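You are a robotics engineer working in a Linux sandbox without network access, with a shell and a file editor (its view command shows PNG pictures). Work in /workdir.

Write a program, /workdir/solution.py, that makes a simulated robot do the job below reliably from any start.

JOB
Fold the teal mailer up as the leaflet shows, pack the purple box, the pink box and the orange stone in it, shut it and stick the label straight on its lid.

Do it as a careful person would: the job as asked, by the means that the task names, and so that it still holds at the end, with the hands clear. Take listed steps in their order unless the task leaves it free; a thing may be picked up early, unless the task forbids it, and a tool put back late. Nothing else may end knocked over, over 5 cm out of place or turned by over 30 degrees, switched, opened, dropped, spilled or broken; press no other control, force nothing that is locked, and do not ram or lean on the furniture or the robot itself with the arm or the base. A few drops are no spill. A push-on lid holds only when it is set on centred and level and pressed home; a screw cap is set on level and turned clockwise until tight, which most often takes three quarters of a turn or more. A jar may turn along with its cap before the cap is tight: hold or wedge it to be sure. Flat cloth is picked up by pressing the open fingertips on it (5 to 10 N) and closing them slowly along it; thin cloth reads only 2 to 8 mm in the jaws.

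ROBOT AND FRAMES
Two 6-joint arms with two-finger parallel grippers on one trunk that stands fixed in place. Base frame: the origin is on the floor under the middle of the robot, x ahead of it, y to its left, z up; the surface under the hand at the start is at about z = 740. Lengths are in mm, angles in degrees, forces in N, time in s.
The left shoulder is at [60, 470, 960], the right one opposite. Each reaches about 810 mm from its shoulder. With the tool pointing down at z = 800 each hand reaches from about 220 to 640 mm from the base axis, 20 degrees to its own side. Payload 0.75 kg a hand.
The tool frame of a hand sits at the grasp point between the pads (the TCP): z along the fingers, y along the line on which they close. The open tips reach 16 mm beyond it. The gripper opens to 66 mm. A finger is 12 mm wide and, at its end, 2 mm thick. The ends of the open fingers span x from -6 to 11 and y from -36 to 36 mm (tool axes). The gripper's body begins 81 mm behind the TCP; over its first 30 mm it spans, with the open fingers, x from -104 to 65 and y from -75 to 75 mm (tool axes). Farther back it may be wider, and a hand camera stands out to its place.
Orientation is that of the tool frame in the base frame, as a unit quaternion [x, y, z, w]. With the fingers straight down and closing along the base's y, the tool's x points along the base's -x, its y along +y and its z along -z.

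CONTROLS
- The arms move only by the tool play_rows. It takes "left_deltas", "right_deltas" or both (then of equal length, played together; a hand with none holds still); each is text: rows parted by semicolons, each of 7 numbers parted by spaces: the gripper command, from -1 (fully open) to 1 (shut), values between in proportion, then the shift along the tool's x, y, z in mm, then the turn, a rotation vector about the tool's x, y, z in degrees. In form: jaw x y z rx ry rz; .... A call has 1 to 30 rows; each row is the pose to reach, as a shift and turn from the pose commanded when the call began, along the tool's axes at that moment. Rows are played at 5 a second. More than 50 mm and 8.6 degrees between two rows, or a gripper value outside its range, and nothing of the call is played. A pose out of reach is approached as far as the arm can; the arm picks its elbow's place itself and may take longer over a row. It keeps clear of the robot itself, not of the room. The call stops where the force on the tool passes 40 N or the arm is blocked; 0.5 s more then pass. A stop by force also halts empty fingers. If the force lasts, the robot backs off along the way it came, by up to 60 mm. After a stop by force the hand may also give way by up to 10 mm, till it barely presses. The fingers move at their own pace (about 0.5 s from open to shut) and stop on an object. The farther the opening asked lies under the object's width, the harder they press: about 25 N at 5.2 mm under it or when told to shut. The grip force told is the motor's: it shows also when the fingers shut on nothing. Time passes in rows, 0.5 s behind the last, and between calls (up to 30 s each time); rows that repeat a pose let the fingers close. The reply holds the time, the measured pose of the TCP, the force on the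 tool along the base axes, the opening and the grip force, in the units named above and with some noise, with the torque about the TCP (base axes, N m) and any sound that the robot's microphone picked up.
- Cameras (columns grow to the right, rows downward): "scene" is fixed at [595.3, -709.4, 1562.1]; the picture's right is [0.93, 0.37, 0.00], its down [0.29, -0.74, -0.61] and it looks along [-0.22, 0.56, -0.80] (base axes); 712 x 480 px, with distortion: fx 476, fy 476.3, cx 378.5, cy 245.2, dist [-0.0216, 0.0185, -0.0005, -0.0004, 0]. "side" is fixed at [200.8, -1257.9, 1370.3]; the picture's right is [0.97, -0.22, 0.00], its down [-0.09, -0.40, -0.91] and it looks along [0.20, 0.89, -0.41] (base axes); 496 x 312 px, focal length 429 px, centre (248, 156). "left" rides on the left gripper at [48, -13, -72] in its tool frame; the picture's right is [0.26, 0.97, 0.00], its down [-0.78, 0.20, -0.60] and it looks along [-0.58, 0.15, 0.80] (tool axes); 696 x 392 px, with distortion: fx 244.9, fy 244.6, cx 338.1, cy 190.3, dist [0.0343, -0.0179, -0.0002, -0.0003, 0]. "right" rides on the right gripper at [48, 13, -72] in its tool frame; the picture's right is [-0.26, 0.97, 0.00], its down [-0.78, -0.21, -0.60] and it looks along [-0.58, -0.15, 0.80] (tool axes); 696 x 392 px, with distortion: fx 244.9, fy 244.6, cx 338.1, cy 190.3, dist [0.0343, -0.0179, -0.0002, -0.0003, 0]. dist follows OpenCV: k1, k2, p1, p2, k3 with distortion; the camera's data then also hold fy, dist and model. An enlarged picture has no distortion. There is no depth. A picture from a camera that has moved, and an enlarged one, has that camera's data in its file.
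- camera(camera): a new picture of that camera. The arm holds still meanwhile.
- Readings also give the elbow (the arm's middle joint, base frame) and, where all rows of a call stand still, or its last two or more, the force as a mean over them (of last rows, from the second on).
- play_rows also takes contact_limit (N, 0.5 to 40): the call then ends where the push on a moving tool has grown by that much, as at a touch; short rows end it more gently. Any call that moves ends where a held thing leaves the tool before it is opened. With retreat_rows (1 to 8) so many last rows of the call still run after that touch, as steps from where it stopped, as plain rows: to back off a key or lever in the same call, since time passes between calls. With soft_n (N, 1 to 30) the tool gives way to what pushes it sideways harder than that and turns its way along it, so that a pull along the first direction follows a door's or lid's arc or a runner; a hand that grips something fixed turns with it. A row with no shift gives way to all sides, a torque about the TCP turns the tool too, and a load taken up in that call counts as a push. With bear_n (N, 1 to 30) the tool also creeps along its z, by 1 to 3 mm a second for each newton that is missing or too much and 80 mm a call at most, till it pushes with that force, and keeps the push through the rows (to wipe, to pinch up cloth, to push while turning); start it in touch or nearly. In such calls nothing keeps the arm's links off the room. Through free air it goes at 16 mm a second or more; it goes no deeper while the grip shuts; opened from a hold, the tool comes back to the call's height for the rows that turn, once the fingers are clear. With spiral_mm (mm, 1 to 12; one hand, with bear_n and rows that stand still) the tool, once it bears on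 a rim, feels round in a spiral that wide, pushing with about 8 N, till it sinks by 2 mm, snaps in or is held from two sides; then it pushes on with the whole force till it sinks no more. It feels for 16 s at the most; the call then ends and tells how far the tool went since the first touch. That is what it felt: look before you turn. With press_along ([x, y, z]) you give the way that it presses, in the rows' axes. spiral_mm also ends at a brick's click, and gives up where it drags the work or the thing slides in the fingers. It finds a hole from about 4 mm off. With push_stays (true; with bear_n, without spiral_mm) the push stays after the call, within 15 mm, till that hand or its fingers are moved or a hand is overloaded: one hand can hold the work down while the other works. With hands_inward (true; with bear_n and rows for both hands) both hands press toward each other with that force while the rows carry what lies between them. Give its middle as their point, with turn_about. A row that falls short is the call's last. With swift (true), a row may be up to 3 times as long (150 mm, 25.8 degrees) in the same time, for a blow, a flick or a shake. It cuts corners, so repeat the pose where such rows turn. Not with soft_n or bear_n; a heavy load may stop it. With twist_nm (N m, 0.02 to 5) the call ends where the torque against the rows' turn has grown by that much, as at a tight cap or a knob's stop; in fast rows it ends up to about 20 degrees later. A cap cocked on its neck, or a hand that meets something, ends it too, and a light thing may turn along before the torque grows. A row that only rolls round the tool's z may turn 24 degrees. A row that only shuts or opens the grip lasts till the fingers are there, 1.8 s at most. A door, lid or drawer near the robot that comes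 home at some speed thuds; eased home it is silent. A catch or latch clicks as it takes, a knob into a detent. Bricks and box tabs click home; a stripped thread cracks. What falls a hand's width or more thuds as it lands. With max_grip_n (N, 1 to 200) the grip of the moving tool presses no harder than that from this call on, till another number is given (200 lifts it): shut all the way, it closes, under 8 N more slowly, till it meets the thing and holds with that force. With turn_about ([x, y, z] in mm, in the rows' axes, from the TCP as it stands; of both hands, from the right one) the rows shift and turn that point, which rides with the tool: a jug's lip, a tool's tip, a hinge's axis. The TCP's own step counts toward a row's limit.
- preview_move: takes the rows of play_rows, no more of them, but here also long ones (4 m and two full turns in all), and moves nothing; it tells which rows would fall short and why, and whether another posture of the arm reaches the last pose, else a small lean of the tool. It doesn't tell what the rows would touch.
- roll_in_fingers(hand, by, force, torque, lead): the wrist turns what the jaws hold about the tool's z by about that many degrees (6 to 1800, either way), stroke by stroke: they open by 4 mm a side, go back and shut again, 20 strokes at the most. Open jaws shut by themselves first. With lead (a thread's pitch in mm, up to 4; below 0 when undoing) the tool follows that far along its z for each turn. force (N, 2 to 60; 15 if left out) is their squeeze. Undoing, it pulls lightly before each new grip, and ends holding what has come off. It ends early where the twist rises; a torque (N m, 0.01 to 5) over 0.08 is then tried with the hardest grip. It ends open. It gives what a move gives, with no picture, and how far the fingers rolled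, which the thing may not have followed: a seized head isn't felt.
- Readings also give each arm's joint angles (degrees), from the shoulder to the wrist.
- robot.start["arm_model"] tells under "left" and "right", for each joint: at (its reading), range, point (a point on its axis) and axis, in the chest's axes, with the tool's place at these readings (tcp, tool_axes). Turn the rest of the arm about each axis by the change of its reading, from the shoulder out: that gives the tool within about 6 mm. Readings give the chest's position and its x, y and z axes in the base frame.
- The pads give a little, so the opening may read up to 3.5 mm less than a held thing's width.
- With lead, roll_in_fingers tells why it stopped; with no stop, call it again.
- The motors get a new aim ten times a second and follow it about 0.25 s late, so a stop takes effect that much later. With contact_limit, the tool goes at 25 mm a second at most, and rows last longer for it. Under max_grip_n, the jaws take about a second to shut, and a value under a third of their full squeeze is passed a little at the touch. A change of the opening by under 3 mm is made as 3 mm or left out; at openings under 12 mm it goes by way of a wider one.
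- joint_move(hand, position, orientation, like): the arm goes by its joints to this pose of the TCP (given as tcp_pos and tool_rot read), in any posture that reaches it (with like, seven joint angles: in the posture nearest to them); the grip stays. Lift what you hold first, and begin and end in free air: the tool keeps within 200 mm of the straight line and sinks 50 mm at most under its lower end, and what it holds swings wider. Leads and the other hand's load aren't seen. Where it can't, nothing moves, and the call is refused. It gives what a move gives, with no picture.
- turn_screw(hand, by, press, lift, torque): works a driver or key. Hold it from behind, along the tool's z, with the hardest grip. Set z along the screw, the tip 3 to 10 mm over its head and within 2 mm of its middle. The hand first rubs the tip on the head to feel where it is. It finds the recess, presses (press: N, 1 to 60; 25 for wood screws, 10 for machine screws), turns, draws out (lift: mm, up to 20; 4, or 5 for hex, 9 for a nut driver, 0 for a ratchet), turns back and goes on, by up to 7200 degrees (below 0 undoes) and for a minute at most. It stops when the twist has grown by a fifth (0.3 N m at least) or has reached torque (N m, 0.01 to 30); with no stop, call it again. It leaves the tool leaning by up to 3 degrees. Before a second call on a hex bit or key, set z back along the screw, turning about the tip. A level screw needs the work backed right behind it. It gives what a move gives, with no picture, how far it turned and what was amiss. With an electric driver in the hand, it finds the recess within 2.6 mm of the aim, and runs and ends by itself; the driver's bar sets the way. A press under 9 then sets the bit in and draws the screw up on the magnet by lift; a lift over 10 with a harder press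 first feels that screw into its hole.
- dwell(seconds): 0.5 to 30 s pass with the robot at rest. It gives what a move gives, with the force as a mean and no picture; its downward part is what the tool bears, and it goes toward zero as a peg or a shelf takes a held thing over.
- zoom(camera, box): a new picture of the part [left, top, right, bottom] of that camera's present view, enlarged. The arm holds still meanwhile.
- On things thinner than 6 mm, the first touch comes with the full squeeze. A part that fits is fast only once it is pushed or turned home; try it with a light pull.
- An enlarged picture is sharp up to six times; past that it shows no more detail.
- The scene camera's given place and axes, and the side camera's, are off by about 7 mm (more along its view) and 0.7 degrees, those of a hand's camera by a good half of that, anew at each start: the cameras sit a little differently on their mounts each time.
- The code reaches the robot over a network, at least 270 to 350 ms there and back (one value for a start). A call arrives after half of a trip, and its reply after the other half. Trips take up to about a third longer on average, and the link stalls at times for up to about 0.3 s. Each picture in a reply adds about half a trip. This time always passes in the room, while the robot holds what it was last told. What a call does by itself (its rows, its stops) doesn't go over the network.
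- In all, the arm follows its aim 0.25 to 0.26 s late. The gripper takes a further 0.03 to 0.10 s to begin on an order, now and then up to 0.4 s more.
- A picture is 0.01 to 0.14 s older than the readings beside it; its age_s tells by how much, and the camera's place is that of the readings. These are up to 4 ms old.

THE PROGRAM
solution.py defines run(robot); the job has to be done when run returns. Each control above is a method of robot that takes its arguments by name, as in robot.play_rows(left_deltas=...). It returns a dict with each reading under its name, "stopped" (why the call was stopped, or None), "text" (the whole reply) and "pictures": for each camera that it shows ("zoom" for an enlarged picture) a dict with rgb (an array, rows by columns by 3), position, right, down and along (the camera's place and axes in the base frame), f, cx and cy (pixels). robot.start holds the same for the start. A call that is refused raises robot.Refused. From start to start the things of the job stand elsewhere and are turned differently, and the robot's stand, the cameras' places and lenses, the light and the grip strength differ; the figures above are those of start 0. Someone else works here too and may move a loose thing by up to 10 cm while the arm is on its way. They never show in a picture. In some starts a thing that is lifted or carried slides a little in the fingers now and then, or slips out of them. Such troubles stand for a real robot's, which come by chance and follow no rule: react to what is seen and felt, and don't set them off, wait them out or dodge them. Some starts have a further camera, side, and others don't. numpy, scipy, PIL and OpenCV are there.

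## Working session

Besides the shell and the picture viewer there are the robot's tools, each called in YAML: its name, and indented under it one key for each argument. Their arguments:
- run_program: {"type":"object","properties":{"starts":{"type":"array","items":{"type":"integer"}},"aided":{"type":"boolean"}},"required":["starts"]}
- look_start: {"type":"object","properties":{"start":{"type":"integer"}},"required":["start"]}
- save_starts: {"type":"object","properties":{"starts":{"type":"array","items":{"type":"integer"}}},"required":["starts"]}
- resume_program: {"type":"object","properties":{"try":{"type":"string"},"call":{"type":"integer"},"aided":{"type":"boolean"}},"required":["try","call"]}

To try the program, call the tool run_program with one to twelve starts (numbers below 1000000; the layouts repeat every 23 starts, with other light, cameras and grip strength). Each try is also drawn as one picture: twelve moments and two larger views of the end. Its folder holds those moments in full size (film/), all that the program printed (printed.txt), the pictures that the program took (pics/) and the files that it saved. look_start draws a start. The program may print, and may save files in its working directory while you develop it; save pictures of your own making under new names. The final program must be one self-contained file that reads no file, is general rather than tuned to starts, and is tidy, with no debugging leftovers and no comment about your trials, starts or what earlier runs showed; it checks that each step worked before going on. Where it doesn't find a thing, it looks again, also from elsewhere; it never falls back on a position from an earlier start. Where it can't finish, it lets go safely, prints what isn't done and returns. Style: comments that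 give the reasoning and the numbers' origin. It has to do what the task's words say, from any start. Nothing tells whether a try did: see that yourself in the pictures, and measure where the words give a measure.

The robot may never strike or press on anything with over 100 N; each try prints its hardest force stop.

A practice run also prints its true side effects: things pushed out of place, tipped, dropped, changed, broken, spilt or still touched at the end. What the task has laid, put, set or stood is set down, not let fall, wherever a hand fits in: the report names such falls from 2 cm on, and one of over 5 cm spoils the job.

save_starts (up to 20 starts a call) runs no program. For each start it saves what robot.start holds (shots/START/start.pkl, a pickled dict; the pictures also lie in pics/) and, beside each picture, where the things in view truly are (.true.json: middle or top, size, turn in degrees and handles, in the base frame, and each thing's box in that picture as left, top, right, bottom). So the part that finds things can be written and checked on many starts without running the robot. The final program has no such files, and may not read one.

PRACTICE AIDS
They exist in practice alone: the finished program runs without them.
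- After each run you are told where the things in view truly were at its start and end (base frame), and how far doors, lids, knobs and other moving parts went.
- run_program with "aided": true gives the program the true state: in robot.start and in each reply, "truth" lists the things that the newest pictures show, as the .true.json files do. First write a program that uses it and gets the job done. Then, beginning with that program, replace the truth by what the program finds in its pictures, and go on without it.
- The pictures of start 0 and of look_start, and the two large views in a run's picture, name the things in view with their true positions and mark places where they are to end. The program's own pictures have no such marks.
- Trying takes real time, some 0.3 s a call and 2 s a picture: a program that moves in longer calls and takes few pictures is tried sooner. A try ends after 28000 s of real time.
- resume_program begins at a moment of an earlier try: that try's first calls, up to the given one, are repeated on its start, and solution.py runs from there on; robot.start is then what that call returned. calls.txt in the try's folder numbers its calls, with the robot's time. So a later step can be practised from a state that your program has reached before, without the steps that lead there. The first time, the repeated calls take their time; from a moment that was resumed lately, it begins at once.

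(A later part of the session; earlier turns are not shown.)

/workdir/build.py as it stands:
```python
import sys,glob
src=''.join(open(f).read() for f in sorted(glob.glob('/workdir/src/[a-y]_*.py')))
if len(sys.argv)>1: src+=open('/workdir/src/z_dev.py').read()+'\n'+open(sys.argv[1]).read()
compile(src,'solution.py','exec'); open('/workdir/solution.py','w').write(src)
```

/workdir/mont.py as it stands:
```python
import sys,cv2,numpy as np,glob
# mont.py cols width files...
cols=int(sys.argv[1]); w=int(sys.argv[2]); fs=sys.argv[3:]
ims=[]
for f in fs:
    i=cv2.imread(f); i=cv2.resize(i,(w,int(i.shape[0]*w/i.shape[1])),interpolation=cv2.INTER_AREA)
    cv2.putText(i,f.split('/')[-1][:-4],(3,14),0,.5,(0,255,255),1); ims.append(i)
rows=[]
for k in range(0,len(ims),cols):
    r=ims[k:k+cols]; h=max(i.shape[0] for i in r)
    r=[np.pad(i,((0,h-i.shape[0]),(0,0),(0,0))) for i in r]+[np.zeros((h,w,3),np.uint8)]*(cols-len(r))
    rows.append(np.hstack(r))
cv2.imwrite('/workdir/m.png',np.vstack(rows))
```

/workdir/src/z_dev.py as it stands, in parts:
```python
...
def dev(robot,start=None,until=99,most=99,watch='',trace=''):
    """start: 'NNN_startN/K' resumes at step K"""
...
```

run_program:
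  starts: [47,49,50,52,53,56]
  aided: true

```text
start 47: the program ran to its end; ended at 530 s after 205 calls; force stops 0; side effects: none; picture: runs/120_start47/film.png
truly, at the start (base frame, mm): teal mailer middle [351.0, 30.0, 741.0], turned -58.0 degrees; purple box middle [395.0, 362.0, 748.0], turned -48.0 degrees; teal mailer inside top [354.0, 32.0, 743.0], turned -58.0 degrees; pink box middle [281.0, -380.0, 748.0], turned -35.0 degrees; orange stone middle [314.0, -218.0, 749.0], turned 92.0 degrees; label middle [472.0, -249.0, 815.0], turned -108.0 degrees; teal mailer left back ear middle [360.0, 168.0, 741.0], turned to 0.0 degrees (shut 90.0, open 0.0); teal mailer left lid wing middle [435.0, 203.0, 741.0], turned to 0.0 degrees (shut 90.0, open 0.0); teal mailer back wall middle [421.0, 73.0, 741.0], turned to -0.0 degrees (shut 90.0, open 0.0); teal mailer lid middle [489.0, 115.0, 741.0], turned to -0.0 degrees (shut 90.0, open 0.0); teal mailer left outer wall middle [287.0, 135.0, 741.0], turned to -0.0 degrees (shut 90.0, open 0.0); teal mailer left wall top middle [270.0, 162.0, 741.0], turned to 0.0 degrees (shut 90.0, open 0.0); teal mailer left inner wall middle [253.0, 189.0, 741.0], turned to 0.0 degrees (shut 90.0, open 0.0); teal mailer tuck flap middle [553.0, 155.0, 741.0], turned to -0.0 degrees (shut 90.0, open 0.0); teal mailer left front ear middle [224.0, 84.0, 741.0], turned to -0.0 degrees (shut 90.0, open 0.0); label feeder middle [507.0, -260.0, 777.0], turned -108.0 degrees
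truly, at the end (base frame, mm): teal mailer middle [374.0, 37.0, 742.0], turned -54.0 degrees; purple box middle [395.0, 362.0, 748.0], turned -48.0 degrees; teal mailer inside top [377.0, 40.0, 743.0], turned -54.0 degrees; pink box middle [281.0, -380.0, 748.0], turned -35.0 degrees; orange stone middle [410.0, -414.0, 749.0], turned -180.0 degrees; label middle [472.0, -249.0, 815.0], turned -108.0 degrees; teal mailer left inner wall middle [264.0, 188.0, 743.0], turned to 0.4 degrees (shut 90.0, open 0.0); teal mailer left wall top middle [282.0, 162.0, 742.0], turned to 0.6 degrees (shut 90.0, open 0.0); teal mailer left outer wall middle [301.0, 136.0, 742.0], turned to 0.3 degrees (shut 90.0, open 0.0); teal mailer front wall middle [309.0, -11.0, 742.0], turned to 1.0 degrees (shut 90.0, open 0.0); teal mailer left back ear middle [385.0, 158.0, 764.0], turned to 88.6 degrees (shut 90.0, open 0.0); teal mailer right front ear middle [376.0, -101.0, 742.0], turned to 0.9 degrees (shut 90.0, open 0.0); teal mailer left front ear middle [243.0, 81.0, 742.0], turned to 1.2 degrees (shut 90.0, open 0.0); teal mailer right outer wall middle [447.0, -61.0, 742.0], turned to 0.1 degrees (shut 90.0, open 0.0); teal mailer left lid wing middle [443.0, 216.0, 742.0], turned to 1.3 degrees (shut 90.0, open 0.0); teal mailer right wall top middle [466.0, -87.0, 742.0], turned to 0.3 degrees (shut 90.0, open 0.0)
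truly, parts that move: teal mailer left back ear turns from 90 (shut) to 0 (open) degrees: 0 at the start, 0 to 170.9 on the way, 88.6 at the end; teal mailer left lid wing turns from 90 (shut) to 0 (open) degrees: 0 at the start, 0 to 1.3 on the way, 1.3 at the end; teal mailer back wall turns from 90 (shut) to 0 (open) degrees: -0 at the start, -0.3 to 4.3 on the way, 0 at the end; teal mailer lid turns from 90 (shut) to 0 (open) degrees: -0 at the start, -0 to 1.5 on the way, 0.2 at the end; teal mailer left outer wall turns from 90 (shut) to 0 (open) degrees: -0 at the start, -0 to 2.5 on the way, 0.3 at the end; teal mailer left wall top turns from 90 (shut) to 0 (open) degrees: 0 at the start, 0 to 0.6 on the way, 0.6 at the end; teal mailer left inner wall turns from 90 (shut) to 0 (open) degrees: 0 at the start, 0 to 0.4 on the way, 0.4 at the end; teal mailer tuck flap turns from 90 (shut) to 0 (open) degrees: -0 at the start, -0 to -0 on the way, -0 at the end
While folding the front: the front has not stayed up.
While folding the front: the front has not stayed up.
While folding the front: the front has not stayed up.

start 49: the program ran to its end; ended at 1653 s after 602 calls; force stops 0; side effects: none; picture: runs/120_start49/film.png
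truly, at the start (base frame, mm): teal mailer middle [376.0, 25.0, 741.0], turned -98.0 degrees; purple box middle [508.0, 326.0, 748.0], turned 2.0 degrees; teal mailer inside top [380.0, 25.0, 743.0], turned -98.0 degrees; pink box middle [448.0, -295.0, 748.0], turned 95.0 degrees; orange stone middle [545.0, -173.0, 749.0], turned -21.0 degrees; label middle [529.0, -357.0, 815.0], turned -110.0 degrees; teal mailer left front ear middle [312.0, 148.0, 741.0], turned to -0.0 degrees (shut 90.0, open 0.0); teal mailer left outer wall middle [393.0, 147.0, 741.0], turned to -0.0 degrees (shut 90.0, open 0.0); teal mailer front wall middle [296.0, 37.0, 741.0], turned to -0.0 degrees (shut 90.0, open 0.0); teal mailer left wall top middle [397.0, 179.0, 741.0], turned to 0.0 degrees (shut 90.0, open 0.0); teal mailer left inner wall middle [402.0, 210.0, 741.0], turned to 0.0 degrees (shut 90.0, open 0.0); teal mailer right inner wall middle [351.0, -159.0, 741.0], turned to 0.0 degrees (shut 90.0, open 0.0); teal mailer left back ear middle [471.0, 126.0, 741.0], turned to 0.0 degrees (shut 90.0, open 0.0); label feeder middle [564.0, -370.0, 777.0], turned -110.0 degrees; teal mailer back wall middle [457.0, 14.0, 741.0], turned to -0.0 degrees (shut 90.0, open 0.0); teal mailer right wall top middle [355.0, -128.0, 741.0], turned to 0.0 degrees (shut 90.0, open 0.0)
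truly, at the end (base frame, mm): teal mailer middle [381.0, -1.0, 741.0], turned -90.0 degrees; purple box middle [390.0, -7.0, 768.0], turned -89.0 degrees; teal mailer inside top [385.0, -1.0, 743.0], turned -90.0 degrees; pink box middle [387.0, -38.0, 751.0], turned 179.0 degrees; orange stone middle [390.0, 27.0, 752.0], turned -90.0 degrees; label middle [389.0, -27.0, 799.0], turned -83.0 degrees; teal mailer lid middle [382.0, -1.0, 797.0], turned to 91.5 degrees (shut 90.0, open 0.0); teal mailer right wall top middle [382.0, -91.0, 800.0], turned to 88.6 degrees (shut 90.0, open 0.0); teal mailer right lid wing middle [383.0, -83.0, 776.0], turned to 89.7 degrees (shut 90.0, open 0.0); teal mailer front wall middle [329.0, -1.0, 770.0], turned to 89.3 degrees (shut 90.0, open 0.0); teal mailer tuck flap middle [332.0, -1.0, 769.0], turned to 88.0 degrees (shut 90.0, open 0.0); teal mailer right inner wall middle [382.0, -88.0, 771.0], turned to 90.7 degrees (shut 90.0, open 0.0); teal mailer right front ear middle [352.0, -91.0, 769.0], turned to 89.4 degrees (shut 90.0, open 0.0); teal mailer left wall top middle [381.0, 89.0, 800.0], turned to 90.0 degrees (shut 90.0, open 0.0); teal mailer right outer wall middle [382.0, -95.0, 771.0], turned to 89.5 degrees (shut 90.0, open 0.0); teal mailer right back ear middle [411.0, -91.0, 769.0], turned to 89.5 degrees (shut 90.0, open 0.0)
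truly, parts that move: teal mailer left front ear turns from 90 (shut) to 0 (open) degrees: -0 at the start, -8.7 to 164.8 on the way, 89.4 at the end; teal mailer left outer wall turns from 90 (shut) to 0 (open) degrees: -0 at the start, -1.8 to 90.4 on the way, 89.5 at the end; teal mailer front wall turns from 90 (shut) to 0 (open) degrees: -0 at the start, -0 to 139.8 on the way, 89.3 at the end; teal mailer left wall top turns from 90 (shut) to 0 (open) degrees: 0 at the start, 0 to 98.8 on the way, 90 at the end; teal mailer left inner wall turns from 90 (shut) to 0 (open) degrees: 0 at the start, 0 to 110 on the way, 89.2 at the end; teal mailer right inner wall turns from 90 (shut) to 0 (open) degrees: 0 at the start, 0 to 107.6 on the way, 90.7 at the end; teal mailer left back ear turns from 90 (shut) to 0 (open) degrees: 0 at the start, 0 to 168 on the way, 89.5 at the end; teal mailer back wall turns from 90 (shut) to 0 (open) degrees: -0 at the start, -0.1 to 92.2 on the way, 91.1 at the end
While folding the front: the orange stone is not in the jaws.
While folding the front: the front has not stayed up.
While pressing the label on: the label does not sit straight on the lid.

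start 50: the program ran to its end; ended at 1725 s after 588 calls; force stops 0; side effects: none; picture: runs/120_start50/film.png
truly, at the start (base frame, mm): teal mailer middle [301.0, -17.0, 741.0], turned -107.0 degrees; purple box middle [244.0, 231.0, 748.0], turned 1.0 degrees; teal mailer inside top [305.0, -18.0, 743.0], turned -107.0 degrees; pink box middle [230.0, -417.0, 748.0], turned 86.0 degrees; orange stone middle [429.0, -262.0, 749.0], turned 146.0 degrees; label middle [331.0, -420.0, 815.0], turned -68.0 degrees; teal mailer front wall middle [224.0, 6.0, 741.0], turned to -0.0 degrees (shut 90.0, open 0.0); teal mailer back wall middle [380.0, -41.0, 741.0], turned to -0.0 degrees (shut 90.0, open 0.0); teal mailer right outer wall middle [266.0, -134.0, 741.0], turned to -0.0 degrees (shut 90.0, open 0.0); teal mailer right front ear middle [192.0, -102.0, 741.0], turned to -0.0 degrees (shut 90.0, open 0.0); teal mailer left outer wall middle [337.0, 100.0, 741.0], turned to -0.0 degrees (shut 90.0, open 0.0); teal mailer left front ear middle [258.0, 114.0, 741.0], turned to -0.0 degrees (shut 90.0, open 0.0); label feeder middle [365.0, -406.0, 777.0], turned -68.0 degrees; teal mailer right back ear middle [345.0, -149.0, 741.0], turned to 0.0 degrees (shut 90.0, open 0.0); teal mailer right wall top middle [256.0, -165.0, 741.0], turned to 0.0 degrees (shut 90.0, open 0.0); teal mailer left back ear middle [411.0, 67.0, 741.0], turned to 0.0 degrees (shut 90.0, open 0.0)
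truly, at the end (base frame, mm): teal mailer middle [384.0, 3.0, 741.0], turned -89.0 degrees; purple box middle [389.0, -1.0, 768.0], turned -88.0 degrees; teal mailer inside top [388.0, 3.0, 743.0], turned -89.0 degrees; pink box middle [391.0, -34.0, 751.0], turned -179.0 degrees; orange stone middle [392.0, 30.0, 752.0], turned 92.0 degrees; label middle [392.0, -23.0, 799.0], turned -86.0 degrees; label feeder middle [366.0, -407.0, 777.0], turned -68.0 degrees; mailer leaflet middle [604.0, -382.0, 873.0], turned -90.0 degrees; teal mailer left wall top middle [383.0, 93.0, 800.0], turned to 89.8 degrees (shut 90.0, open 0.0); teal mailer right wall top middle [386.0, -87.0, 800.0], turned to 84.7 degrees (shut 90.0, open 0.0); teal mailer left front ear middle [353.0, 92.0, 769.0], turned to 89.4 degrees (shut 90.0, open 0.0); teal mailer left outer wall middle [383.0, 96.0, 771.0], turned to 89.5 degrees (shut 90.0, open 0.0); teal mailer right front ear middle [356.0, -88.0, 769.0], turned to 89.5 degrees (shut 90.0, open 0.0); teal mailer right outer wall middle [386.0, -91.0, 771.0], turned to 89.5 degrees (shut 90.0, open 0.0); teal mailer left inner wall middle [383.0, 89.0, 771.0], turned to 89.5 degrees (shut 90.0, open 0.0); teal mailer left lid wing middle [384.0, 85.0, 776.0], turned to 89.3 degrees (shut 90.0, open 0.0)
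truly, parts that move: teal mailer front wall turns from 90 (shut) to 0 (open) degrees: -0 at the start, -0.7 to 134.8 on the way, 89.3 at the end; teal mailer back wall turns from 90 (shut) to 0 (open) degrees: -0 at the start, -7.9 to 92.6 on the way, 91.1 at the end; teal mailer right outer wall turns from 90 (shut) to 0 (open) degrees: -0 at the start, -0.5 to 90.4 on the way, 89.5 at the end; teal mailer right front ear turns from 90 (shut) to 0 (open) degrees: -0 at the start, -1.4 to 165.5 on the way, 89.5 at the end; teal mailer left outer wall turns from 90 (shut) to 0 (open) degrees: -0 at the start, -0.6 to 90.4 on the way, 89.5 at the end; teal mailer left front ear turns from 90 (shut) to 0 (open) degrees: -0 at the start, -1.4 to 169 on the way, 89.4 at the end; teal mailer right back ear turns from 90 (shut) to 0 (open) degrees: 0 at the start, 0 to 170.2 on the way, 89.5 at the end; teal mailer right wall top turns from 90 (shut) to 0 (open) degrees: 0 at the start, 0 to 87 on the way, 84.7 at the end
While folding the front: the right arm stopped short: stopped in row 11 (right hand): the held thing left the tool; the commanded pose is now the measured one.

start 52: the program ran to its end; ended at 181 s after 68 calls; force stops 0; side effects: none; picture: runs/120_start52/film.png
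truly, at the start (base frame, mm): teal mailer middle [424.0, 191.0, 741.0], turned -52.0 degrees; purple box middle [380.0, 442.0, 748.0], turned -11.0 degrees; teal mailer inside top [427.0, 193.0, 743.0], turned -52.0 degrees; pink box middle [350.0, -108.0, 748.0], turned -104.0 degrees; orange stone middle [436.0, -104.0, 749.0], turned -16.0 degrees; label middle [427.0, -298.0, 815.0], turned -99.0 degrees; teal mailer left outer wall middle [348.0, 287.0, 741.0], turned to -0.0 degrees (shut 90.0, open 0.0); teal mailer left back ear middle [417.0, 329.0, 741.0], turned to 0.0 degrees (shut 90.0, open 0.0); teal mailer left wall top middle [328.0, 312.0, 741.0], turned to 0.0 degrees (shut 90.0, open 0.0); teal mailer left inner wall middle [308.0, 337.0, 741.0], turned to 0.0 degrees (shut 90.0, open 0.0); teal mailer back wall middle [488.0, 242.0, 741.0], turned to -0.0 degrees (shut 90.0, open 0.0); teal mailer left front ear middle [291.0, 230.0, 741.0], turned to -0.0 degrees (shut 90.0, open 0.0); teal mailer left lid wing middle [487.0, 372.0, 741.0], turned to 0.0 degrees (shut 90.0, open 0.0); teal mailer front wall middle [360.0, 141.0, 741.0], turned to -0.0 degrees (shut 90.0, open 0.0); teal mailer right front ear middle [431.0, 53.0, 741.0], turned to -0.0 degrees (shut 90.0, open 0.0); teal mailer lid middle [550.0, 291.0, 741.0], turned to -0.0 degrees (shut 90.0, open 0.0)
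truly, at the end (base frame, mm): teal mailer middle [424.0, 191.0, 741.0], turned -52.0 degrees; purple box middle [380.0, 442.0, 748.0], turned -11.0 degrees; teal mailer inside top [427.0, 193.0, 743.0], turned -52.0 degrees; pink box middle [350.0, -108.0, 748.0], turned -104.0 degrees; orange stone middle [436.0, -104.0, 749.0], turned -16.0 degrees; label middle [427.0, -298.0, 815.0], turned -99.0 degrees; teal mailer left wall top middle [328.0, 312.0, 741.0], turned to 0.0 degrees (shut 90.0, open 0.0); teal mailer left inner wall middle [308.0, 337.0, 741.0], turned to 0.0 degrees (shut 90.0, open 0.0); teal mailer left outer wall middle [348.0, 287.0, 741.0], turned to -0.0 degrees (shut 90.0, open 0.0); teal mailer left front ear middle [291.0, 230.0, 741.0], turned to -0.0 degrees (shut 90.0, open 0.0); teal mailer front wall middle [360.0, 141.0, 741.0], turned to -0.0 degrees (shut 90.0, open 0.0); teal mailer right front ear middle [431.0, 53.0, 741.0], turned to -0.0 degrees (shut 90.0, open 0.0); teal mailer left back ear middle [417.0, 329.0, 741.0], turned to 0.0 degrees (shut 90.0, open 0.0); teal mailer right outer wall middle [500.0, 95.0, 741.0], turned to -0.0 degrees (shut 90.0, open 0.0); teal mailer right wall top middle [520.0, 69.0, 741.0], turned to 0.0 degrees (shut 90.0, open 0.0); teal mailer right inner wall middle [539.0, 44.0, 741.0], turned to 0.0 degrees (shut 90.0, open 0.0)
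truly, parts that move: teal mailer left outer wall turns from 90 (shut) to 0 (open) degrees: -0 at the start, -0 to -0 on the way, -0 at the end; teal mailer left back ear turns from 90 (shut) to 0 (open) degrees: 0 at the start, 0 to 0 on the way, 0 at the end; teal mailer left wall top turns from 90 (shut) to 0 (open) degrees: 0 at the start, 0 to 0 on the way, 0 at the end; teal mailer left inner wall turns from 90 (shut) to 0 (open) degrees: 0 at the start, 0 to 0 on the way, 0 at the end; teal mailer back wall turns from 90 (shut) to 0 (open) degrees: -0 at the start, -0 to -0 on the way, -0 at the end; teal mailer left front ear turns from 90 (shut) to 0 (open) degrees: -0 at the start, -0 to -0 on the way, -0 at the end; teal mailer left lid wing turns from 90 (shut) to 0 (open) degrees: 0 at the start, 0 to 0 on the way, 0 at the end; teal mailer front wall turns from 90 (shut) to 0 (open) degrees: -0 at the start, -0 to -0 on the way, -0 at the end
While folding up a first ear: the hands cannot get at either back ear.
While folding up a first ear: the hands cannot get at either back ear.
While folding up a first ear: the hands cannot get at either back ear.

start 53: the program ran to its end; ended at 1704 s after 597 calls; force stops 0; side effects: none; picture: runs/120_start53/film.png
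truly, at the start (base frame, mm): teal mailer middle [303.0, 18.0, 741.0], turned -108.0 degrees; purple box middle [400.0, 328.0, 748.0], turned -10.0 degrees; teal mailer inside top [307.0, 16.0, 743.0], turned -108.0 degrees; pink box middle [293.0, -352.0, 748.0], turned -120.0 degrees; orange stone middle [288.0, -235.0, 749.0], turned 48.0 degrees; label middle [408.0, -267.0, 815.0], turned -109.0 degrees; label feeder middle [443.0, -280.0, 777.0], turned -109.0 degrees; teal mailer left outer wall middle [341.0, 134.0, 741.0], turned to -0.0 degrees (shut 90.0, open 0.0); teal mailer left back ear middle [414.0, 100.0, 741.0], turned to 0.0 degrees (shut 90.0, open 0.0); teal mailer back wall middle [381.0, -8.0, 741.0], turned to -0.0 degrees (shut 90.0, open 0.0); teal mailer left wall top middle [351.0, 165.0, 741.0], turned to 0.0 degrees (shut 90.0, open 0.0); teal mailer right back ear middle [345.0, -114.0, 741.0], turned to 0.0 degrees (shut 90.0, open 0.0); teal mailer left front ear middle [262.0, 150.0, 741.0], turned to -0.0 degrees (shut 90.0, open 0.0); teal mailer front wall middle [226.0, 43.0, 741.0], turned to -0.0 degrees (shut 90.0, open 0.0); teal mailer right lid wing middle [425.0, -130.0, 741.0], turned to 0.0 degrees (shut 90.0, open 0.0); teal mailer left inner wall middle [361.0, 195.0, 741.0], turned to 0.0 degrees (shut 90.0, open 0.0)
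truly, at the end (base frame, mm): teal mailer middle [378.0, 1.0, 741.0], turned -89.0 degrees; purple box middle [387.0, -5.0, 768.0], turned -89.0 degrees; teal mailer inside top [382.0, 1.0, 743.0], turned -89.0 degrees; pink box middle [385.0, -38.0, 751.0], turned 1.0 degrees; orange stone middle [386.0, 28.0, 752.0], turned -88.0 degrees; label middle [382.0, -28.0, 799.0], turned -82.0 degrees; label feeder middle [443.0, -279.0, 777.0], turned -109.0 degrees; teal mailer left wall top middle [376.0, 91.0, 799.0], turned to 94.4 degrees (shut 90.0, open 0.0); teal mailer right wall top middle [380.0, -89.0, 800.0], turned to 88.2 degrees (shut 90.0, open 0.0); teal mailer left front ear middle [346.0, 90.0, 769.0], turned to 89.5 degrees (shut 90.0, open 0.0); teal mailer left outer wall middle [376.0, 94.0, 771.0], turned to 89.6 degrees (shut 90.0, open 0.0); teal mailer right front ear middle [350.0, -90.0, 769.0], turned to 89.4 degrees (shut 90.0, open 0.0); teal mailer right outer wall middle [380.0, -93.0, 771.0], turned to 89.5 degrees (shut 90.0, open 0.0); teal mailer left lid wing middle [377.0, 83.0, 776.0], turned to 88.7 degrees (shut 90.0, open 0.0); teal mailer left inner wall middle [376.0, 87.0, 771.0], turned to 85.1 degrees (shut 90.0, open 0.0); teal mailer right inner wall middle [380.0, -86.0, 771.0], turned to 91.1 degrees (shut 90.0, open 0.0)
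truly, parts that move: teal mailer left outer wall turns from 90 (shut) to 0 (open) degrees: -0 at the start, -1.5 to 90.4 on the way, 89.6 at the end; teal mailer left back ear turns from 90 (shut) to 0 (open) degrees: 0 at the start, 0 to 170.1 on the way, 89.5 at the end; teal mailer back wall turns from 90 (shut) to 0 (open) degrees: -0 at the start, -8.1 to 92.6 on the way, 91.1 at the end; teal mailer left wall top turns from 90 (shut) to 0 (open) degrees: 0 at the start, 0 to 98.9 on the way, 94.4 at the end; teal mailer right back ear turns from 90 (shut) to 0 (open) degrees: 0 at the start, 0 to 167.2 on the way, 89.5 at the end; teal mailer left front ear turns from 90 (shut) to 0 (open) degrees: -0 at the start, -7.5 to 172 on the way, 89.5 at the end; teal mailer front wall turns from 90 (shut) to 0 (open) degrees: -0 at the start, -1 to 139.4 on the way, 89.3 at the end; teal mailer right lid wing turns from 90 (shut) to 0 (open) degrees: 0 at the start, 0 to 170.2 on the way, 89.3 at the end
While folding the front: the front has not stayed up.

start 56: the program ran to its end; ended at 660 s after 240 calls; force stops 0; side effects: none; picture: runs/120_start56/film.png
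truly, at the start (base frame, mm): teal mailer middle [344.0, -70.0, 741.0], turned -93.0 degrees; purple box middle [391.0, 240.0, 748.0], turned 153.0 degrees; teal mailer inside top [348.0, -70.0, 743.0], turned -93.0 degrees; pink box middle [262.0, -416.0, 748.0], turned 25.0 degrees; orange stone middle [324.0, -319.0, 749.0], turned -69.0 degrees; label middle [447.0, -293.0, 815.0], turned -100.0 degrees; teal mailer front wall middle [263.0, -65.0, 741.0], turned to -0.0 degrees (shut 90.0, open 0.0); teal mailer left front ear middle [270.0, 47.0, 741.0], turned to -0.0 degrees (shut 90.0, open 0.0); teal mailer left outer wall middle [351.0, 52.0, 741.0], turned to -0.0 degrees (shut 90.0, open 0.0); teal mailer left wall top middle [353.0, 85.0, 741.0], turned to 0.0 degrees (shut 90.0, open 0.0); teal mailer back wall middle [425.0, -75.0, 741.0], turned to -0.0 degrees (shut 90.0, open 0.0); teal mailer left inner wall middle [355.0, 116.0, 741.0], turned to 0.0 degrees (shut 90.0, open 0.0); teal mailer left back ear middle [430.0, 38.0, 741.0], turned to 0.0 degrees (shut 90.0, open 0.0); teal mailer right front ear middle [257.0, -178.0, 741.0], turned to -0.0 degrees (shut 90.0, open 0.0); teal mailer right outer wall middle [337.0, -192.0, 741.0], turned to -0.0 degrees (shut 90.0, open 0.0); teal mailer right wall top middle [335.0, -225.0, 741.0], turned to 0.0 degrees (shut 90.0, open 0.0)
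truly, at the end (base frame, mm): teal mailer middle [434.0, 60.0, 741.0], turned -110.0 degrees; purple box middle [616.0, 290.0, 748.0], turned 180.0 degrees; teal mailer inside top [438.0, 59.0, 743.0], turned -110.0 degrees; pink box middle [262.0, -416.0, 748.0], turned 25.0 degrees; orange stone middle [392.0, -458.0, 749.0], turned 0.0 degrees; label middle [447.0, -293.0, 815.0], turned -100.0 degrees; teal mailer right front ear middle [334.0, -24.0, 766.0], turned to 1.1 degrees (shut 90.0, open 0.0); teal mailer left front ear middle [411.0, 189.0, 766.0], turned to 1.2 degrees (shut 90.0, open 0.0); teal mailer right inner wall middle [370.0, -115.0, 742.0], turned to 0.2 degrees (shut 90.0, open 0.0); teal mailer right wall top middle [381.0, -85.0, 742.0], turned to 0.3 degrees (shut 90.0, open 0.0); teal mailer front wall middle [371.0, 83.0, 767.0], turned to 60.6 degrees (shut 90.0, open 0.0); teal mailer right outer wall middle [392.0, -55.0, 742.0], turned to 0.1 degrees (shut 90.0, open 0.0); teal mailer right back ear middle [478.0, -53.0, 764.0], turned to 87.2 degrees (shut 90.0, open 0.0); teal mailer left outer wall middle [476.0, 175.0, 742.0], turned to 0.0 degrees (shut 90.0, open 0.0); teal mailer left wall top middle [487.0, 205.0, 742.0], turned to 0.5 degrees (shut 90.0, open 0.0); teal mailer left inner wall middle [498.0, 235.0, 742.0], turned to 0.4 degrees (shut 90.0, open 0.0)
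truly, parts that move: teal mailer front wall turns from 90 (shut) to 0 (open) degrees: -0 at the start, -0 to 119.9 on the way, 60.6 at the end; teal mailer left front ear turns from 90 (shut) to 0 (open) degrees: -0 at the start, -0 to 1.9 on the way, 1.2 at the end; teal mailer left outer wall turns from 90 (shut) to 0 (open) degrees: -0 at the start, -0 to 2.7 on the way, 0 at the end; teal mailer left wall top turns from 90 (shut) to 0 (open) degrees: 0 at the start, 0 to 0.7 on the way, 0.5 at the end; teal mailer back wall turns from 90 (shut) to 0 (open) degrees: -0 at the start, -0.1 to 2.5 on the way, 0 at the end; teal mailer left inner wall turns from 90 (shut) to 0 (open) degrees: 0 at the start, 0 to 0.5 on the way, 0.4 at the end; teal mailer left back ear turns from 90 (shut) to 0 (open) degrees: 0 at the start, 0 to 169.2 on the way, 86.7 at the end; teal mailer right front ear turns from 90 (shut) to 0 (open) degrees: -0 at the start, -0 to 1.2 on the way, 1.1 at the end
While folding the front: the front has not stayed up.
While folding the front: the front has not stayed up.
While folding the front: the front has not stayed up.
```

```bash
cd /workdir; W=170 ./R ' loc | rec |stock|plan|hold|BENT|click|^STEP [0-9] '
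```

```text
== /workdir/runs/120_start47
    107 shift orange stone [ 321. -215.] -> [ 419. -411.]
  TROUBLE 140 the front has not stayed up ['crease']
  TROUBLE 173 the front has not stayed up ['crease']
  TROUBLE 204 the front has not stayed up ['crease']
== /workdir/runs/120_start49
    100 carry (381,28,-97) -> (380,30,-78)
    103 shift orange stone [ 546. -179.] -> [ 342. -340.]
  TROUBLE 110 the orange stone is not in the jaws ['crease', 'staged', 'carry', 'clear', 'put_aside', 'shift']
    118 carry (381,28,-97) -> (380,30,-78)
    121 shift orange stone [ 509. -198.] -> [ 342. -340.]
  TROUBLE 166 the front has not stayed up ['crease']
    206 carry (391,32,-75) -> (405,30,-90)
    237 shift purple box [510. 329.] -> [592. 335.]
STEP 10 @286 raising the walls and rolling the sides t=0 cpu=75
BRACED @321 left
  ! 347 stopped in row 10 (left hand): the held thing left the tool; the commanded pose is now the measured one None 
STEP 11 @366 placing the tray t=0 cpu=80
    366 carry (423,36,-87) -> (380,0,-90)
STEP 12 @379 packing the orange stone t=0 cpu=122
    382 shift orange stone [ 342. -341.] -> [384.  28.]
STEP 13 @404 packing the pink box t=0 cpu=126
    407 shift pink box [ 449. -301.] -> [383. -37.]
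STEP 14 @427 packing the purple box t=0 cpu=129
    430 shift purple box [594. 336.] -> [384.  -3.]
STEP 15 @450 placing the packed tray t=0 cpu=133
STEP 16 @450 folding the lid's right wing t=0 cpu=135
STEP 17 @463 folding the lid's left wing t=0 cpu=136
STEP 18 @479 folding the flap t=0 cpu=138
STEP 19 @496 shutting the lid t=0 cpu=140
  ! 503 stopped in row 30 (left hand): the held thing left the tool; the commanded pose is now the measured one None 
  ! 507 stopped in row 3 (left hand): the held thing left the tool; the commanded pose is now the measured one None 
STEP 20 @522 laying the label on the lid t=0 cpu=142
    526 label [0. 1. 0.] (array([-0.8, -6.3, -3. ]), np.float64(0.5))
    538 stuck [15.5  0.  61.6] -0.5 0.61 (382,-3,-90) tray[-3.  0.  1.]-0.1 (array([15.,  0., 78.]), np.float64(-1.1))
    542 stuck [15.5  2.  61.6] -2.5 0.53 (381,0,-90) tray[0. 1. 1.]-0.1 (array([20.,  4., 80.]), np.float64(-0.1))
    546 stuck [16.5  0.5 61.6] -2.5 0.54 (382,0,-90) tray[0. 0. 1.]-0.1 (array([22.,  5., 79.]), np.float64(1.9))
    550 stuck [17.   3.  61.6] 0.0 0.52 (381,0,-90) tray[0. 1. 1.]-0.0 (array([22.,  9., 79.]), np.float64(5.0))
STEP 21 @557 pressing the label on t=1531 cpu=144
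    601 stuck [27.5  7.4 61.6] 6.5 0.79 (380,-6,-89) tray[-5.  1.  1.]-0.5 (array([21.,  9., 59.]), np.float64(6.5))
  TROUBLE 601 the label does not sit straight on the lid ['smooth']
== /workdir/runs/120_start50
    103 carry (304,-17,-108) -> (405,60,-102)
    106 shift orange stone [ 430. -265.] -> [ 408. -536.]
  ! 115 stopped in row 11 (right hand): the held thing left the tool; the commanded pose is now the measured one None 
  TROUBLE 117 the right arm stopped short: stopped in row 11 (right hand): the held thing left the tool; the commanded pose is now the measured one ['crease', 'staged', '
    126 carry (304,-17,-108) -> (405,60,-102)
    163 shift purple box [245. 231.] -> [633. 289.]
    251 shift orange stone [ 472. -320.] -> [ 408. -261.]
    266 shove pink box
    270 shift pink box [ 249. -237.] -> [ 283. -286.]
STEP 10 @281 raising the walls and rolling the sides t=824 cpu=125
BRACED @317 left
STEP 11 @360 placing the tray t=0 cpu=130
    360 carry (427,53,-101) -> (380,0,-90)
STEP 12 @374 packing the orange stone t=0 cpu=161
    377 shift orange stone [ 405. -265.] -> [384.  29.]
STEP 13 @398 packing the pink box t=0 cpu=164
    401 shift pink box [ 285. -286.] -> [383. -36.]
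STEP 14 @422 packing the purple box t=0 cpu=168
    425 shift purple box [632. 290.] -> [384.  -3.]
STEP 15 @444 placing the packed tray t=0 cpu=171
STEP 16 @444 folding the lid's right wing t=0 cpu=173
STEP 17 @458 folding the lid's left wing t=0 cpu=175
STEP 18 @474 folding the flap t=0 cpu=177
STEP 19 @491 shutting the lid t=0 cpu=179
STEP 20 @510 laying the label on the lid t=0 cpu=180
    514 label [-1.  1.  0.] (array([-0.9, -3.3, -3. ]), np.float64(0.0))
    528 stuck [13.4 -1.4 61.6] -1.5 0.53 (382,3,-89) tray[-1.  1.  1.]0.2 (array([18., -0., 80.]), np.float64(2.2))
    532 stuck [18.5  0.5 61.6] -0.5 0.53 (383,4,-89) tray[-0.  0.  1.]0.2 (array([24.,  5., 80.]), np.float64(4.2))
    535 stuck [17.5  4.  61.6] -1.0 0.53 (383,3,-89) tray[-1.  0.  1.]0.3 (array([22.,  9., 78.]), np.float64(4.3))
STEP 21 @543 pressing the label on t=1594 cpu=183
    587 stuck [27.6  6.2 61.6] 2.5 0.82 (383,1,-88) tray[-2.  1.  1.]-0.6 (array([24.,  8., 59.]), np.float64(2.4))
END 22 @587
== /workdir/runs/120_start52
  TROUBLE 51 the hands cannot get at either back ear ['make_handle']
  TROUBLE 58 the hands cannot get at either back ear ['make_handle']
  TROUBLE 67 the hands cannot get at either back ear ['make_handle']
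== /workdir/runs/120_start53
    104 carry (317,19,-109) -> (405,150,-90)
    107 shift orange stone [ 297. -238.] -> [ 429. -436.]
    122 shift purple box [411. 330.] -> [604. 389.]
  TROUBLE 169 the front has not stayed up ['crease']
    212 carry (422,142,-81) -> (380,150,-102)
STEP 10 @279 raising the walls and rolling the sides t=0 cpu=62
    298 carry (385,148,-100) -> (380,90,-90)
BRACED @325 left
  ! 349 stopped in row 10 (left hand): the held thing left the tool; the commanded pose is now the measured one None 
STEP 11 @369 placing the tray t=0 cpu=73
    369 carry (384,92,-88) -> (380,0,-90)
STEP 12 @381 packing the orange stone t=0 cpu=109
    384 shift orange stone [ 426. -436.] -> [383.  29.]
STEP 13 @405 packing the pink box t=0 cpu=112
    408 shift pink box [ 304. -354.] -> [383. -36.]
STEP 14 @429 packing the purple box t=0 cpu=115
    432 shift purple box [604. 388.] -> [383.  -2.]
STEP 15 @453 placing the packed tray t=0 cpu=119
STEP 16 @453 folding the lid's right wing t=0 cpu=121
STEP 17 @466 folding the lid's left wing t=0 cpu=123
STEP 18 @482 folding the flap t=0 cpu=124
STEP 19 @499 shutting the lid t=0 cpu=126
  ! 507 stopped in row 3 (right hand): the held thing left the tool; the commanded pose is now the measured one None 
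STEP 20 @522 laying the label on the lid t=0 cpu=128
    526 label [-1. -1.  0.] (array([ 7.5, -1.9, -3. ]), np.float64(0.0))
    538 stuck [15.4 -2.  61.6] -4.0 0.53 (382,0,-89) tray[-1. -6.  2.]0.0 (array([20., -8., 79.]), np.float64(0.0))
    541 stuck [17.   2.  61.6] -1.0 0.54 (383,-0,-89) tray[-1. -7.  2.]0.0 (array([22., -4., 80.]), np.float64(4.0))
    545 stuck [18.   4.  61.6] 0.0 0.52 (382,1,-89) tray[ 0. -6.  2.]0.1 (array([23., -1., 80.]), np.float64(5.1))
STEP 21 @552 pressing the label on t=1573 cpu=130
    596 stuck [31.   3.7 61.6] 5.0 0.84 (383,0,-89) tray[-1. -5.  1.]-0.5 (array([28., -2., 59.]), np.float64(6.5))
END 22 @596
== /workdir/runs/120_start56
    82 carry (346,-75,-91) -> (380,60,-90)
    85 shift orange stone [ 322. -322.] -> [ 392. -459.]
    99 shift purple box [392. 240.] -> [617. 291.]
    143 carry (380,61,-89) -> (405,60,-102)
  TROUBLE 176 the front has not stayed up ['crease']
  TROUBLE 208 the front has not stayed up ['crease']
  TROUBLE 239 the front has not stayed up ['crease']
```

```bash
cd /workdir; for s in 47 56 49 53; do echo == $s; awk '/^STEP 4/,/^STEP 5/' runs/120_start$s/log.txt | grep -v ' rec ' | cut -c1-170; done; echo; head -20 runs/120_start52/log.txt | cut -c1-250
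```

```text
== 47
STEP 4 @104 folding the front t=0 cpu=20
    104 plan fold the front 29r
    107 shift orange stone [ 321. -215.] -> [ 419. -411.]
    140 loc (366,32,-56) d7 e(2.9,3.5,0.3) 584:0.97 
  TROUBLE 140 the front has not stayed up ['crease']
    150 loc (366,32,-56) d1 e(3.4,3.8,0.2) 573:0.97 
    150 plan fold the front 28r
    173 loc (371,36,-54) d6 e(2.3,2.9,0.9) 587:0.98 
  TROUBLE 173 the front has not stayed up ['crease']
    182 loc (372,37,-54) d1 e(2.5,3.7,0.9) 574:0.99 
    182 plan fold the front 28r
    204 loc (377,40,-53) d7 e(3.3,3.1,0.9) 589:0.98 
  TROUBLE 204 the front has not stayed up ['crease']
== 56
STEP 4 @143 folding the front t=0 cpu=32
    143 carry (380,61,-89) -> (405,60,-102)
    148 hold left [-92.  80.  33.] 2.0
    154 loc (405,60,-102) d0 e(-3.0,0.9,0.2) 518:0.94 
    154 plan fold the front infl 40l
    176 loc (411,61,-104) d7 e(-4.5,0.1,0.3) 524:0.94 
  TROUBLE 176 the front has not stayed up ['crease']
    186 loc (412,61,-104) d1 e(-3.9,0.4,0.3) 524:0.94 
    186 plan fold the front 36l
    208 loc (418,62,-105) d6 e(-3.8,0.1,-0.1) 531:0.94 
  TROUBLE 208 the front has not stayed up ['crease']
    217 loc (419,63,-105) d1 e(-3.0,1.1,-0.0) 540:0.95 
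    217 plan fold the front 36l
    239 loc (430,61,-110) d11 e(-3.9,0.8,-0.1) 626:0.96 627:0.97 fr62/61
  TROUBLE 239 the front has not stayed up ['crease']
== 49
STEP 4 @100 folding the front t=0 cpu=20
    100 carry (381,28,-97) -> (380,30,-78)
    103 shift orange stone [ 546. -179.] -> [ 342. -340.]
    110 plan fold the front infl
  TROUBLE 110 the orange stone is not in the jaws ['crease', 'staged', 'carry', 'clear', 'put_aside', 'shift']
    118 loc (381,28,-97) d1 e(0.7,-2.5,0.1) 547:0.91 beR86/87
    118 carry (381,28,-97) -> (380,30,-78)
    121 shift orange stone [ 509. -198.] -> [ 342. -340.]
    139 hold left [-92.  80.  34.] 1.9
    145 loc (379,29,-78) d1 e(0.4,-2.3,0.1) 533:0.90 
    145 plan fold the front infl 52r
    166 loc (388,31,-75) d9 e(2.0,-2.5,0.0) 558:0.93 559:0.93 fr66/66
  TROUBLE 166 the front has not stayed up ['crease']
    175 loc (388,30,-75) d1 e(1.5,-2.7,0.0) 550:0.91 554:0.92 
    175 plan fold the front 31r
    189 loc (389,31,-75) d1 e(2.9,-2.5,0.4) 621:0.90 624:0.91 fr73/73
STEP 5 @189 folding the front ear L t=0 cpu=55
== 53
STEP 4 @104 folding the front t=0 cpu=20
    104 carry (317,19,-109) -> (405,150,-90)
    107 shift orange stone [ 297. -238.] -> [ 429. -436.]
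    122 shift purple box [411. 330.] -> [604. 389.]
    140 hold left [-91.  79.  33.] 1.8
    146 loc (405,148,-89) d2 e(9.5,0.0,0.5) 583:0.94 
    146 plan fold the front infl 67r
    169 loc (421,143,-81) d17 e(11.6,-0.3,0.1) 605:0.79 469:0.88 fr65/61
  TROUBLE 169 the front has not stayed up ['crease']
    179 loc (420,143,-81) d0 e(11.2,-0.1,0.1) 546:0.77 494:0.90 fr59/61
    179 plan fold the front 38r
    195 loc (419,142,-81) d2 e(9.5,-0.8,0.1) 731:0.94 734:0.95 fr73/72
STEP 5 @195 folding the front ear L t=0 cpu=45

STEP 0 @0 finding the things t=0 cpu=0
    21 stock (425,205,-52) e(1.0,14.0,0.0) [ 290. -447.  800.  513.] [] oran[ -5. -13.] pink[ 5. 15.] purp[-2. 13.] labe[-20.  -8.] leaf[ 700. -205.]
    51 stock (429,191,-52) e(5.2,0.2,0.3) [ 286. -441.  800.  503.] [] oran[ 5. -2.] pink[ 3. -1.] purp[5. 3.] labe[ 8. -1.] leaf[ 720. -185.]
STEP 1 @51 folding up a first ear t=140 cpu=15
  TROUBLE 51 the hands cannot get at either back ear ['make_handle']
    58 loc (430,191,-52) d1 e(5.9,0.1,0.3) 539:0.99 
  TROUBLE 58 the hands cannot get at either back ear ['make_handle']
    67 loc (430,191,-52) d0 e(5.7,-0.0,0.3) 538:0.99 
  TROUBLE 67 the hands cannot get at either back ear ['make_handle']
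```

```bash
cd /workdir && python3 mont.py 4 450 runs/120_start47/s/*.png runs/120_start56/s/*.png runs/120_start49/s/0167* runs/120_start53/s/*.png; ls runs/120_start4[79]/s runs/120_start5[36]/s
```

```text
runs/120_start47/s:
0142_trouble.png
0174_trouble.png
0205_trouble.png

runs/120_start49/s:
0112_trouble.png
0167_trouble.png
0602_trouble.png

runs/120_start53/s:
0171_trouble.png

runs/120_start56/s:
0178_trouble.png
0209_trouble.png
0240_trouble.png
```

```bash
cd /workdir && cat > x.py <<'E'
def run(robot): dev(robot,'120_start47/4',until=5,most=1,watch='hoist_under sweep')
E
python3 build.py x.py
```

```text
(no output)
```

resume_program:
  try: "120_start47"
  call: 104
  aided: true

```text
start 47: the program ran to its end; ended at 369 s after 45 calls; force stops 0; side effects: none; picture: runs/121_start47/film.png
truly, at the start (base frame, mm): teal mailer middle [351.0, 30.0, 741.0], turned -58.0 degrees; purple box middle [395.0, 362.0, 748.0], turned -48.0 degrees; teal mailer inside top [354.0, 32.0, 743.0], turned -58.0 degrees; pink box middle [281.0, -380.0, 748.0], turned -35.0 degrees; orange stone middle [314.0, -218.0, 749.0], turned 92.0 degrees; label middle [472.0, -249.0, 815.0], turned -108.0 degrees; teal mailer left back ear middle [360.0, 168.0, 741.0], turned to 0.0 degrees (shut 90.0, open 0.0); teal mailer left lid wing middle [435.0, 203.0, 741.0], turned to 0.0 degrees (shut 90.0, open 0.0); teal mailer back wall middle [421.0, 73.0, 741.0], turned to -0.0 degrees (shut 90.0, open 0.0); teal mailer lid middle [489.0, 115.0, 741.0], turned to -0.0 degrees (shut 90.0, open 0.0); teal mailer left outer wall middle [287.0, 135.0, 741.0], turned to -0.0 degrees (shut 90.0, open 0.0); teal mailer left wall top middle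 [270.0, 162.0, 741.0], turned to 0.0 degrees (shut 90.0, open 0.0); teal mailer left inner wall middle [253.0, 189.0, 741.0], turned to 0.0 degrees (shut 90.0, open 0.0); teal mailer tuck flap middle [553.0, 155.0, 741.0], turned to -0.0 degrees (shut 90.0, open 0.0); teal mailer left front ear middle [224.0, 84.0, 741.0], turned to -0.0 degrees (shut 90.0, open 0.0); label feeder middle [507.0, -260.0, 777.0], turned -108.0 degrees
truly, at the end (base frame, mm): teal mailer middle [367.0, 26.0, 742.0], turned -56.0 degrees; purple box middle [395.0, 362.0, 748.0], turned -48.0 degrees; teal mailer inside top [370.0, 28.0, 743.0], turned -56.0 degrees; pink box middle [281.0, -380.0, 748.0], turned -35.0 degrees; orange stone middle [410.0, -414.0, 749.0], turned -180.0 degrees; label middle [472.0, -249.0, 815.0], turned -108.0 degrees; teal mailer left inner wall middle [263.0, 181.0, 743.0], turned to 0.4 degrees (shut 90.0, open 0.0); teal mailer left wall top middle [281.0, 154.0, 742.0], turned to 0.6 degrees (shut 90.0, open 0.0); teal mailer left outer wall middle [299.0, 127.0, 742.0], turned to 0.4 degrees (shut 90.0, open 0.0); teal mailer front wall middle [299.0, -20.0, 742.0], turned to 0.0 degrees (shut 90.0, open 0.0); teal mailer right front ear middle [363.0, -113.0, 742.0], turned to 0.8 degrees (shut 90.0, open 0.0); teal mailer left back ear middle [383.0, 145.0, 764.0], turned to 88.6 degrees (shut 90.0, open 0.0); teal mailer left front ear middle [237.0, 75.0, 742.0], turned to 1.3 degrees (shut 90.0, open 0.0); teal mailer right outer wall middle [435.0, -76.0, 742.0], turned to 0.7 degrees (shut 90.0, open 0.0); teal mailer right wall top middle [453.0, -103.0, 742.0], turned to 0.3 degrees (shut 90.0, open 0.0); teal mailer left lid wing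 middle [444.0, 201.0, 742.0], turned to 1.3 degrees (shut 90.0, open 0.0)
truly, parts that move: teal mailer left back ear turns from 90 (shut) to 0 (open) degrees: 0 at the start, 0 to 170.9 on the way, 88.6 at the end; teal mailer left lid wing turns from 90 (shut) to 0 (open) degrees: 0 at the start, 0 to 1.3 on the way, 1.3 at the end; teal mailer back wall turns from 90 (shut) to 0 (open) degrees: -0 at the start, -0.1 to 0.1 on the way, 0 at the end; teal mailer lid turns from 90 (shut) to 0 (open) degrees: -0 at the start, -0 to 0.6 on the way, 0.3 at the end; teal mailer left outer wall turns from 90 (shut) to 0 (open) degrees: -0 at the start, -0 to 2.5 on the way, 0.4 at the end; teal mailer left wall top turns from 90 (shut) to 0 (open) degrees: 0 at the start, 0 to 0.6 on the way, 0.6 at the end; teal mailer left inner wall turns from 90 (shut) to 0 (open) degrees: 0 at the start, 0 to 0.4 on the way, 0.4 at the end; teal mailer tuck flap turns from 90 (shut) to 0 (open) degrees: -0 at the start, -0 to -0 on the way, -0 at the end
While folding the front: the front has not stayed up.
```

```bash
cd /workdir && ./L 4 480
```

```text
/workdir/runs/121_start47
STEP 4 @104 folding the front t=274 cpu=1
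    104 plan fold the front 29r
    107 rec orange stone 5 (array([7.4, 3.1, 0. ]), np.float64(0.5))
    107 shift orange stone [ 321. -215.] -> [ 419. -411.]
    109 rec orange stone 2 (array([7.3, 1.8, 0. ]), np.float64(0.0))
    125 hoist_under3 l A [-90.2  82.7  47.4] B [-88.   82.7  47.5] lag [ 0.2 -0.2 -1.3] F [-0.  0. -2.] o 2.3 32.4
         tray[6. 1. 2.]-0.3 beL87
    128 hoist_under4 r A [  35.7 -121.4    8.7] B [ 47.8 -77.9  30.4] lag [-1.7 -1.3  0.2] F [ 2. -3.  3.] o 50.1 0.0
         tray[6. 1. 2.]-0.3 beL87
    130 hoist_under5 r A [  35.8 -103.4    8.6] B [ 48.5 -60.1  30.2] lag [-1.3 -0.9 -0. ] F [ 0. -3.  2.] o 50.1 0.2
         tray[6. 1. 3.]-0.3 beL87
    132 hoist_under6 l A [-82.8  85.2  46.4] B [-81.   85.2  46.6] lag [ 7.4  5.5 11.8] F [ 1.  2. 18.] o 1.8 33.0
         tray[9. 3. 2.]0.7 beL93
    138 sweep5 r A [ 40.8 -97.6  11.5] B [ 54.4 -54.5  33.1] lag [-0.2 -0.3  0.3] F [ 0. -1. -3.] o 50.1 0.0
         tray[9. 3. 1.]0.7 beL89
    140 sweep6 r A [61.5 29.5 54.2] B [ 47.9 -13.4  32.3] lag [0.3 0.5 0.3] F [ 1. -4.  1.] o 50.1 0.1
         tray[8. 4. 1.]0.7 beL89 beR89
    142 sweep10 r A [ 48.1 -70.6 104.7] B [ 61.7 -27.6 126.5] lag [1.5 0.7 0.2] F [ 0. -0. -2.] o 50.1 0.0
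         tray[8. 4. 1.]0.7 beL89 beR89
    148 loc (370,29,-56) d11 e(3.0,2.7,0.4) 589:0.98 
  TROUBLE 148 the front has not stayed up ['crease']
While folding the front: the front has not stayed up.
```

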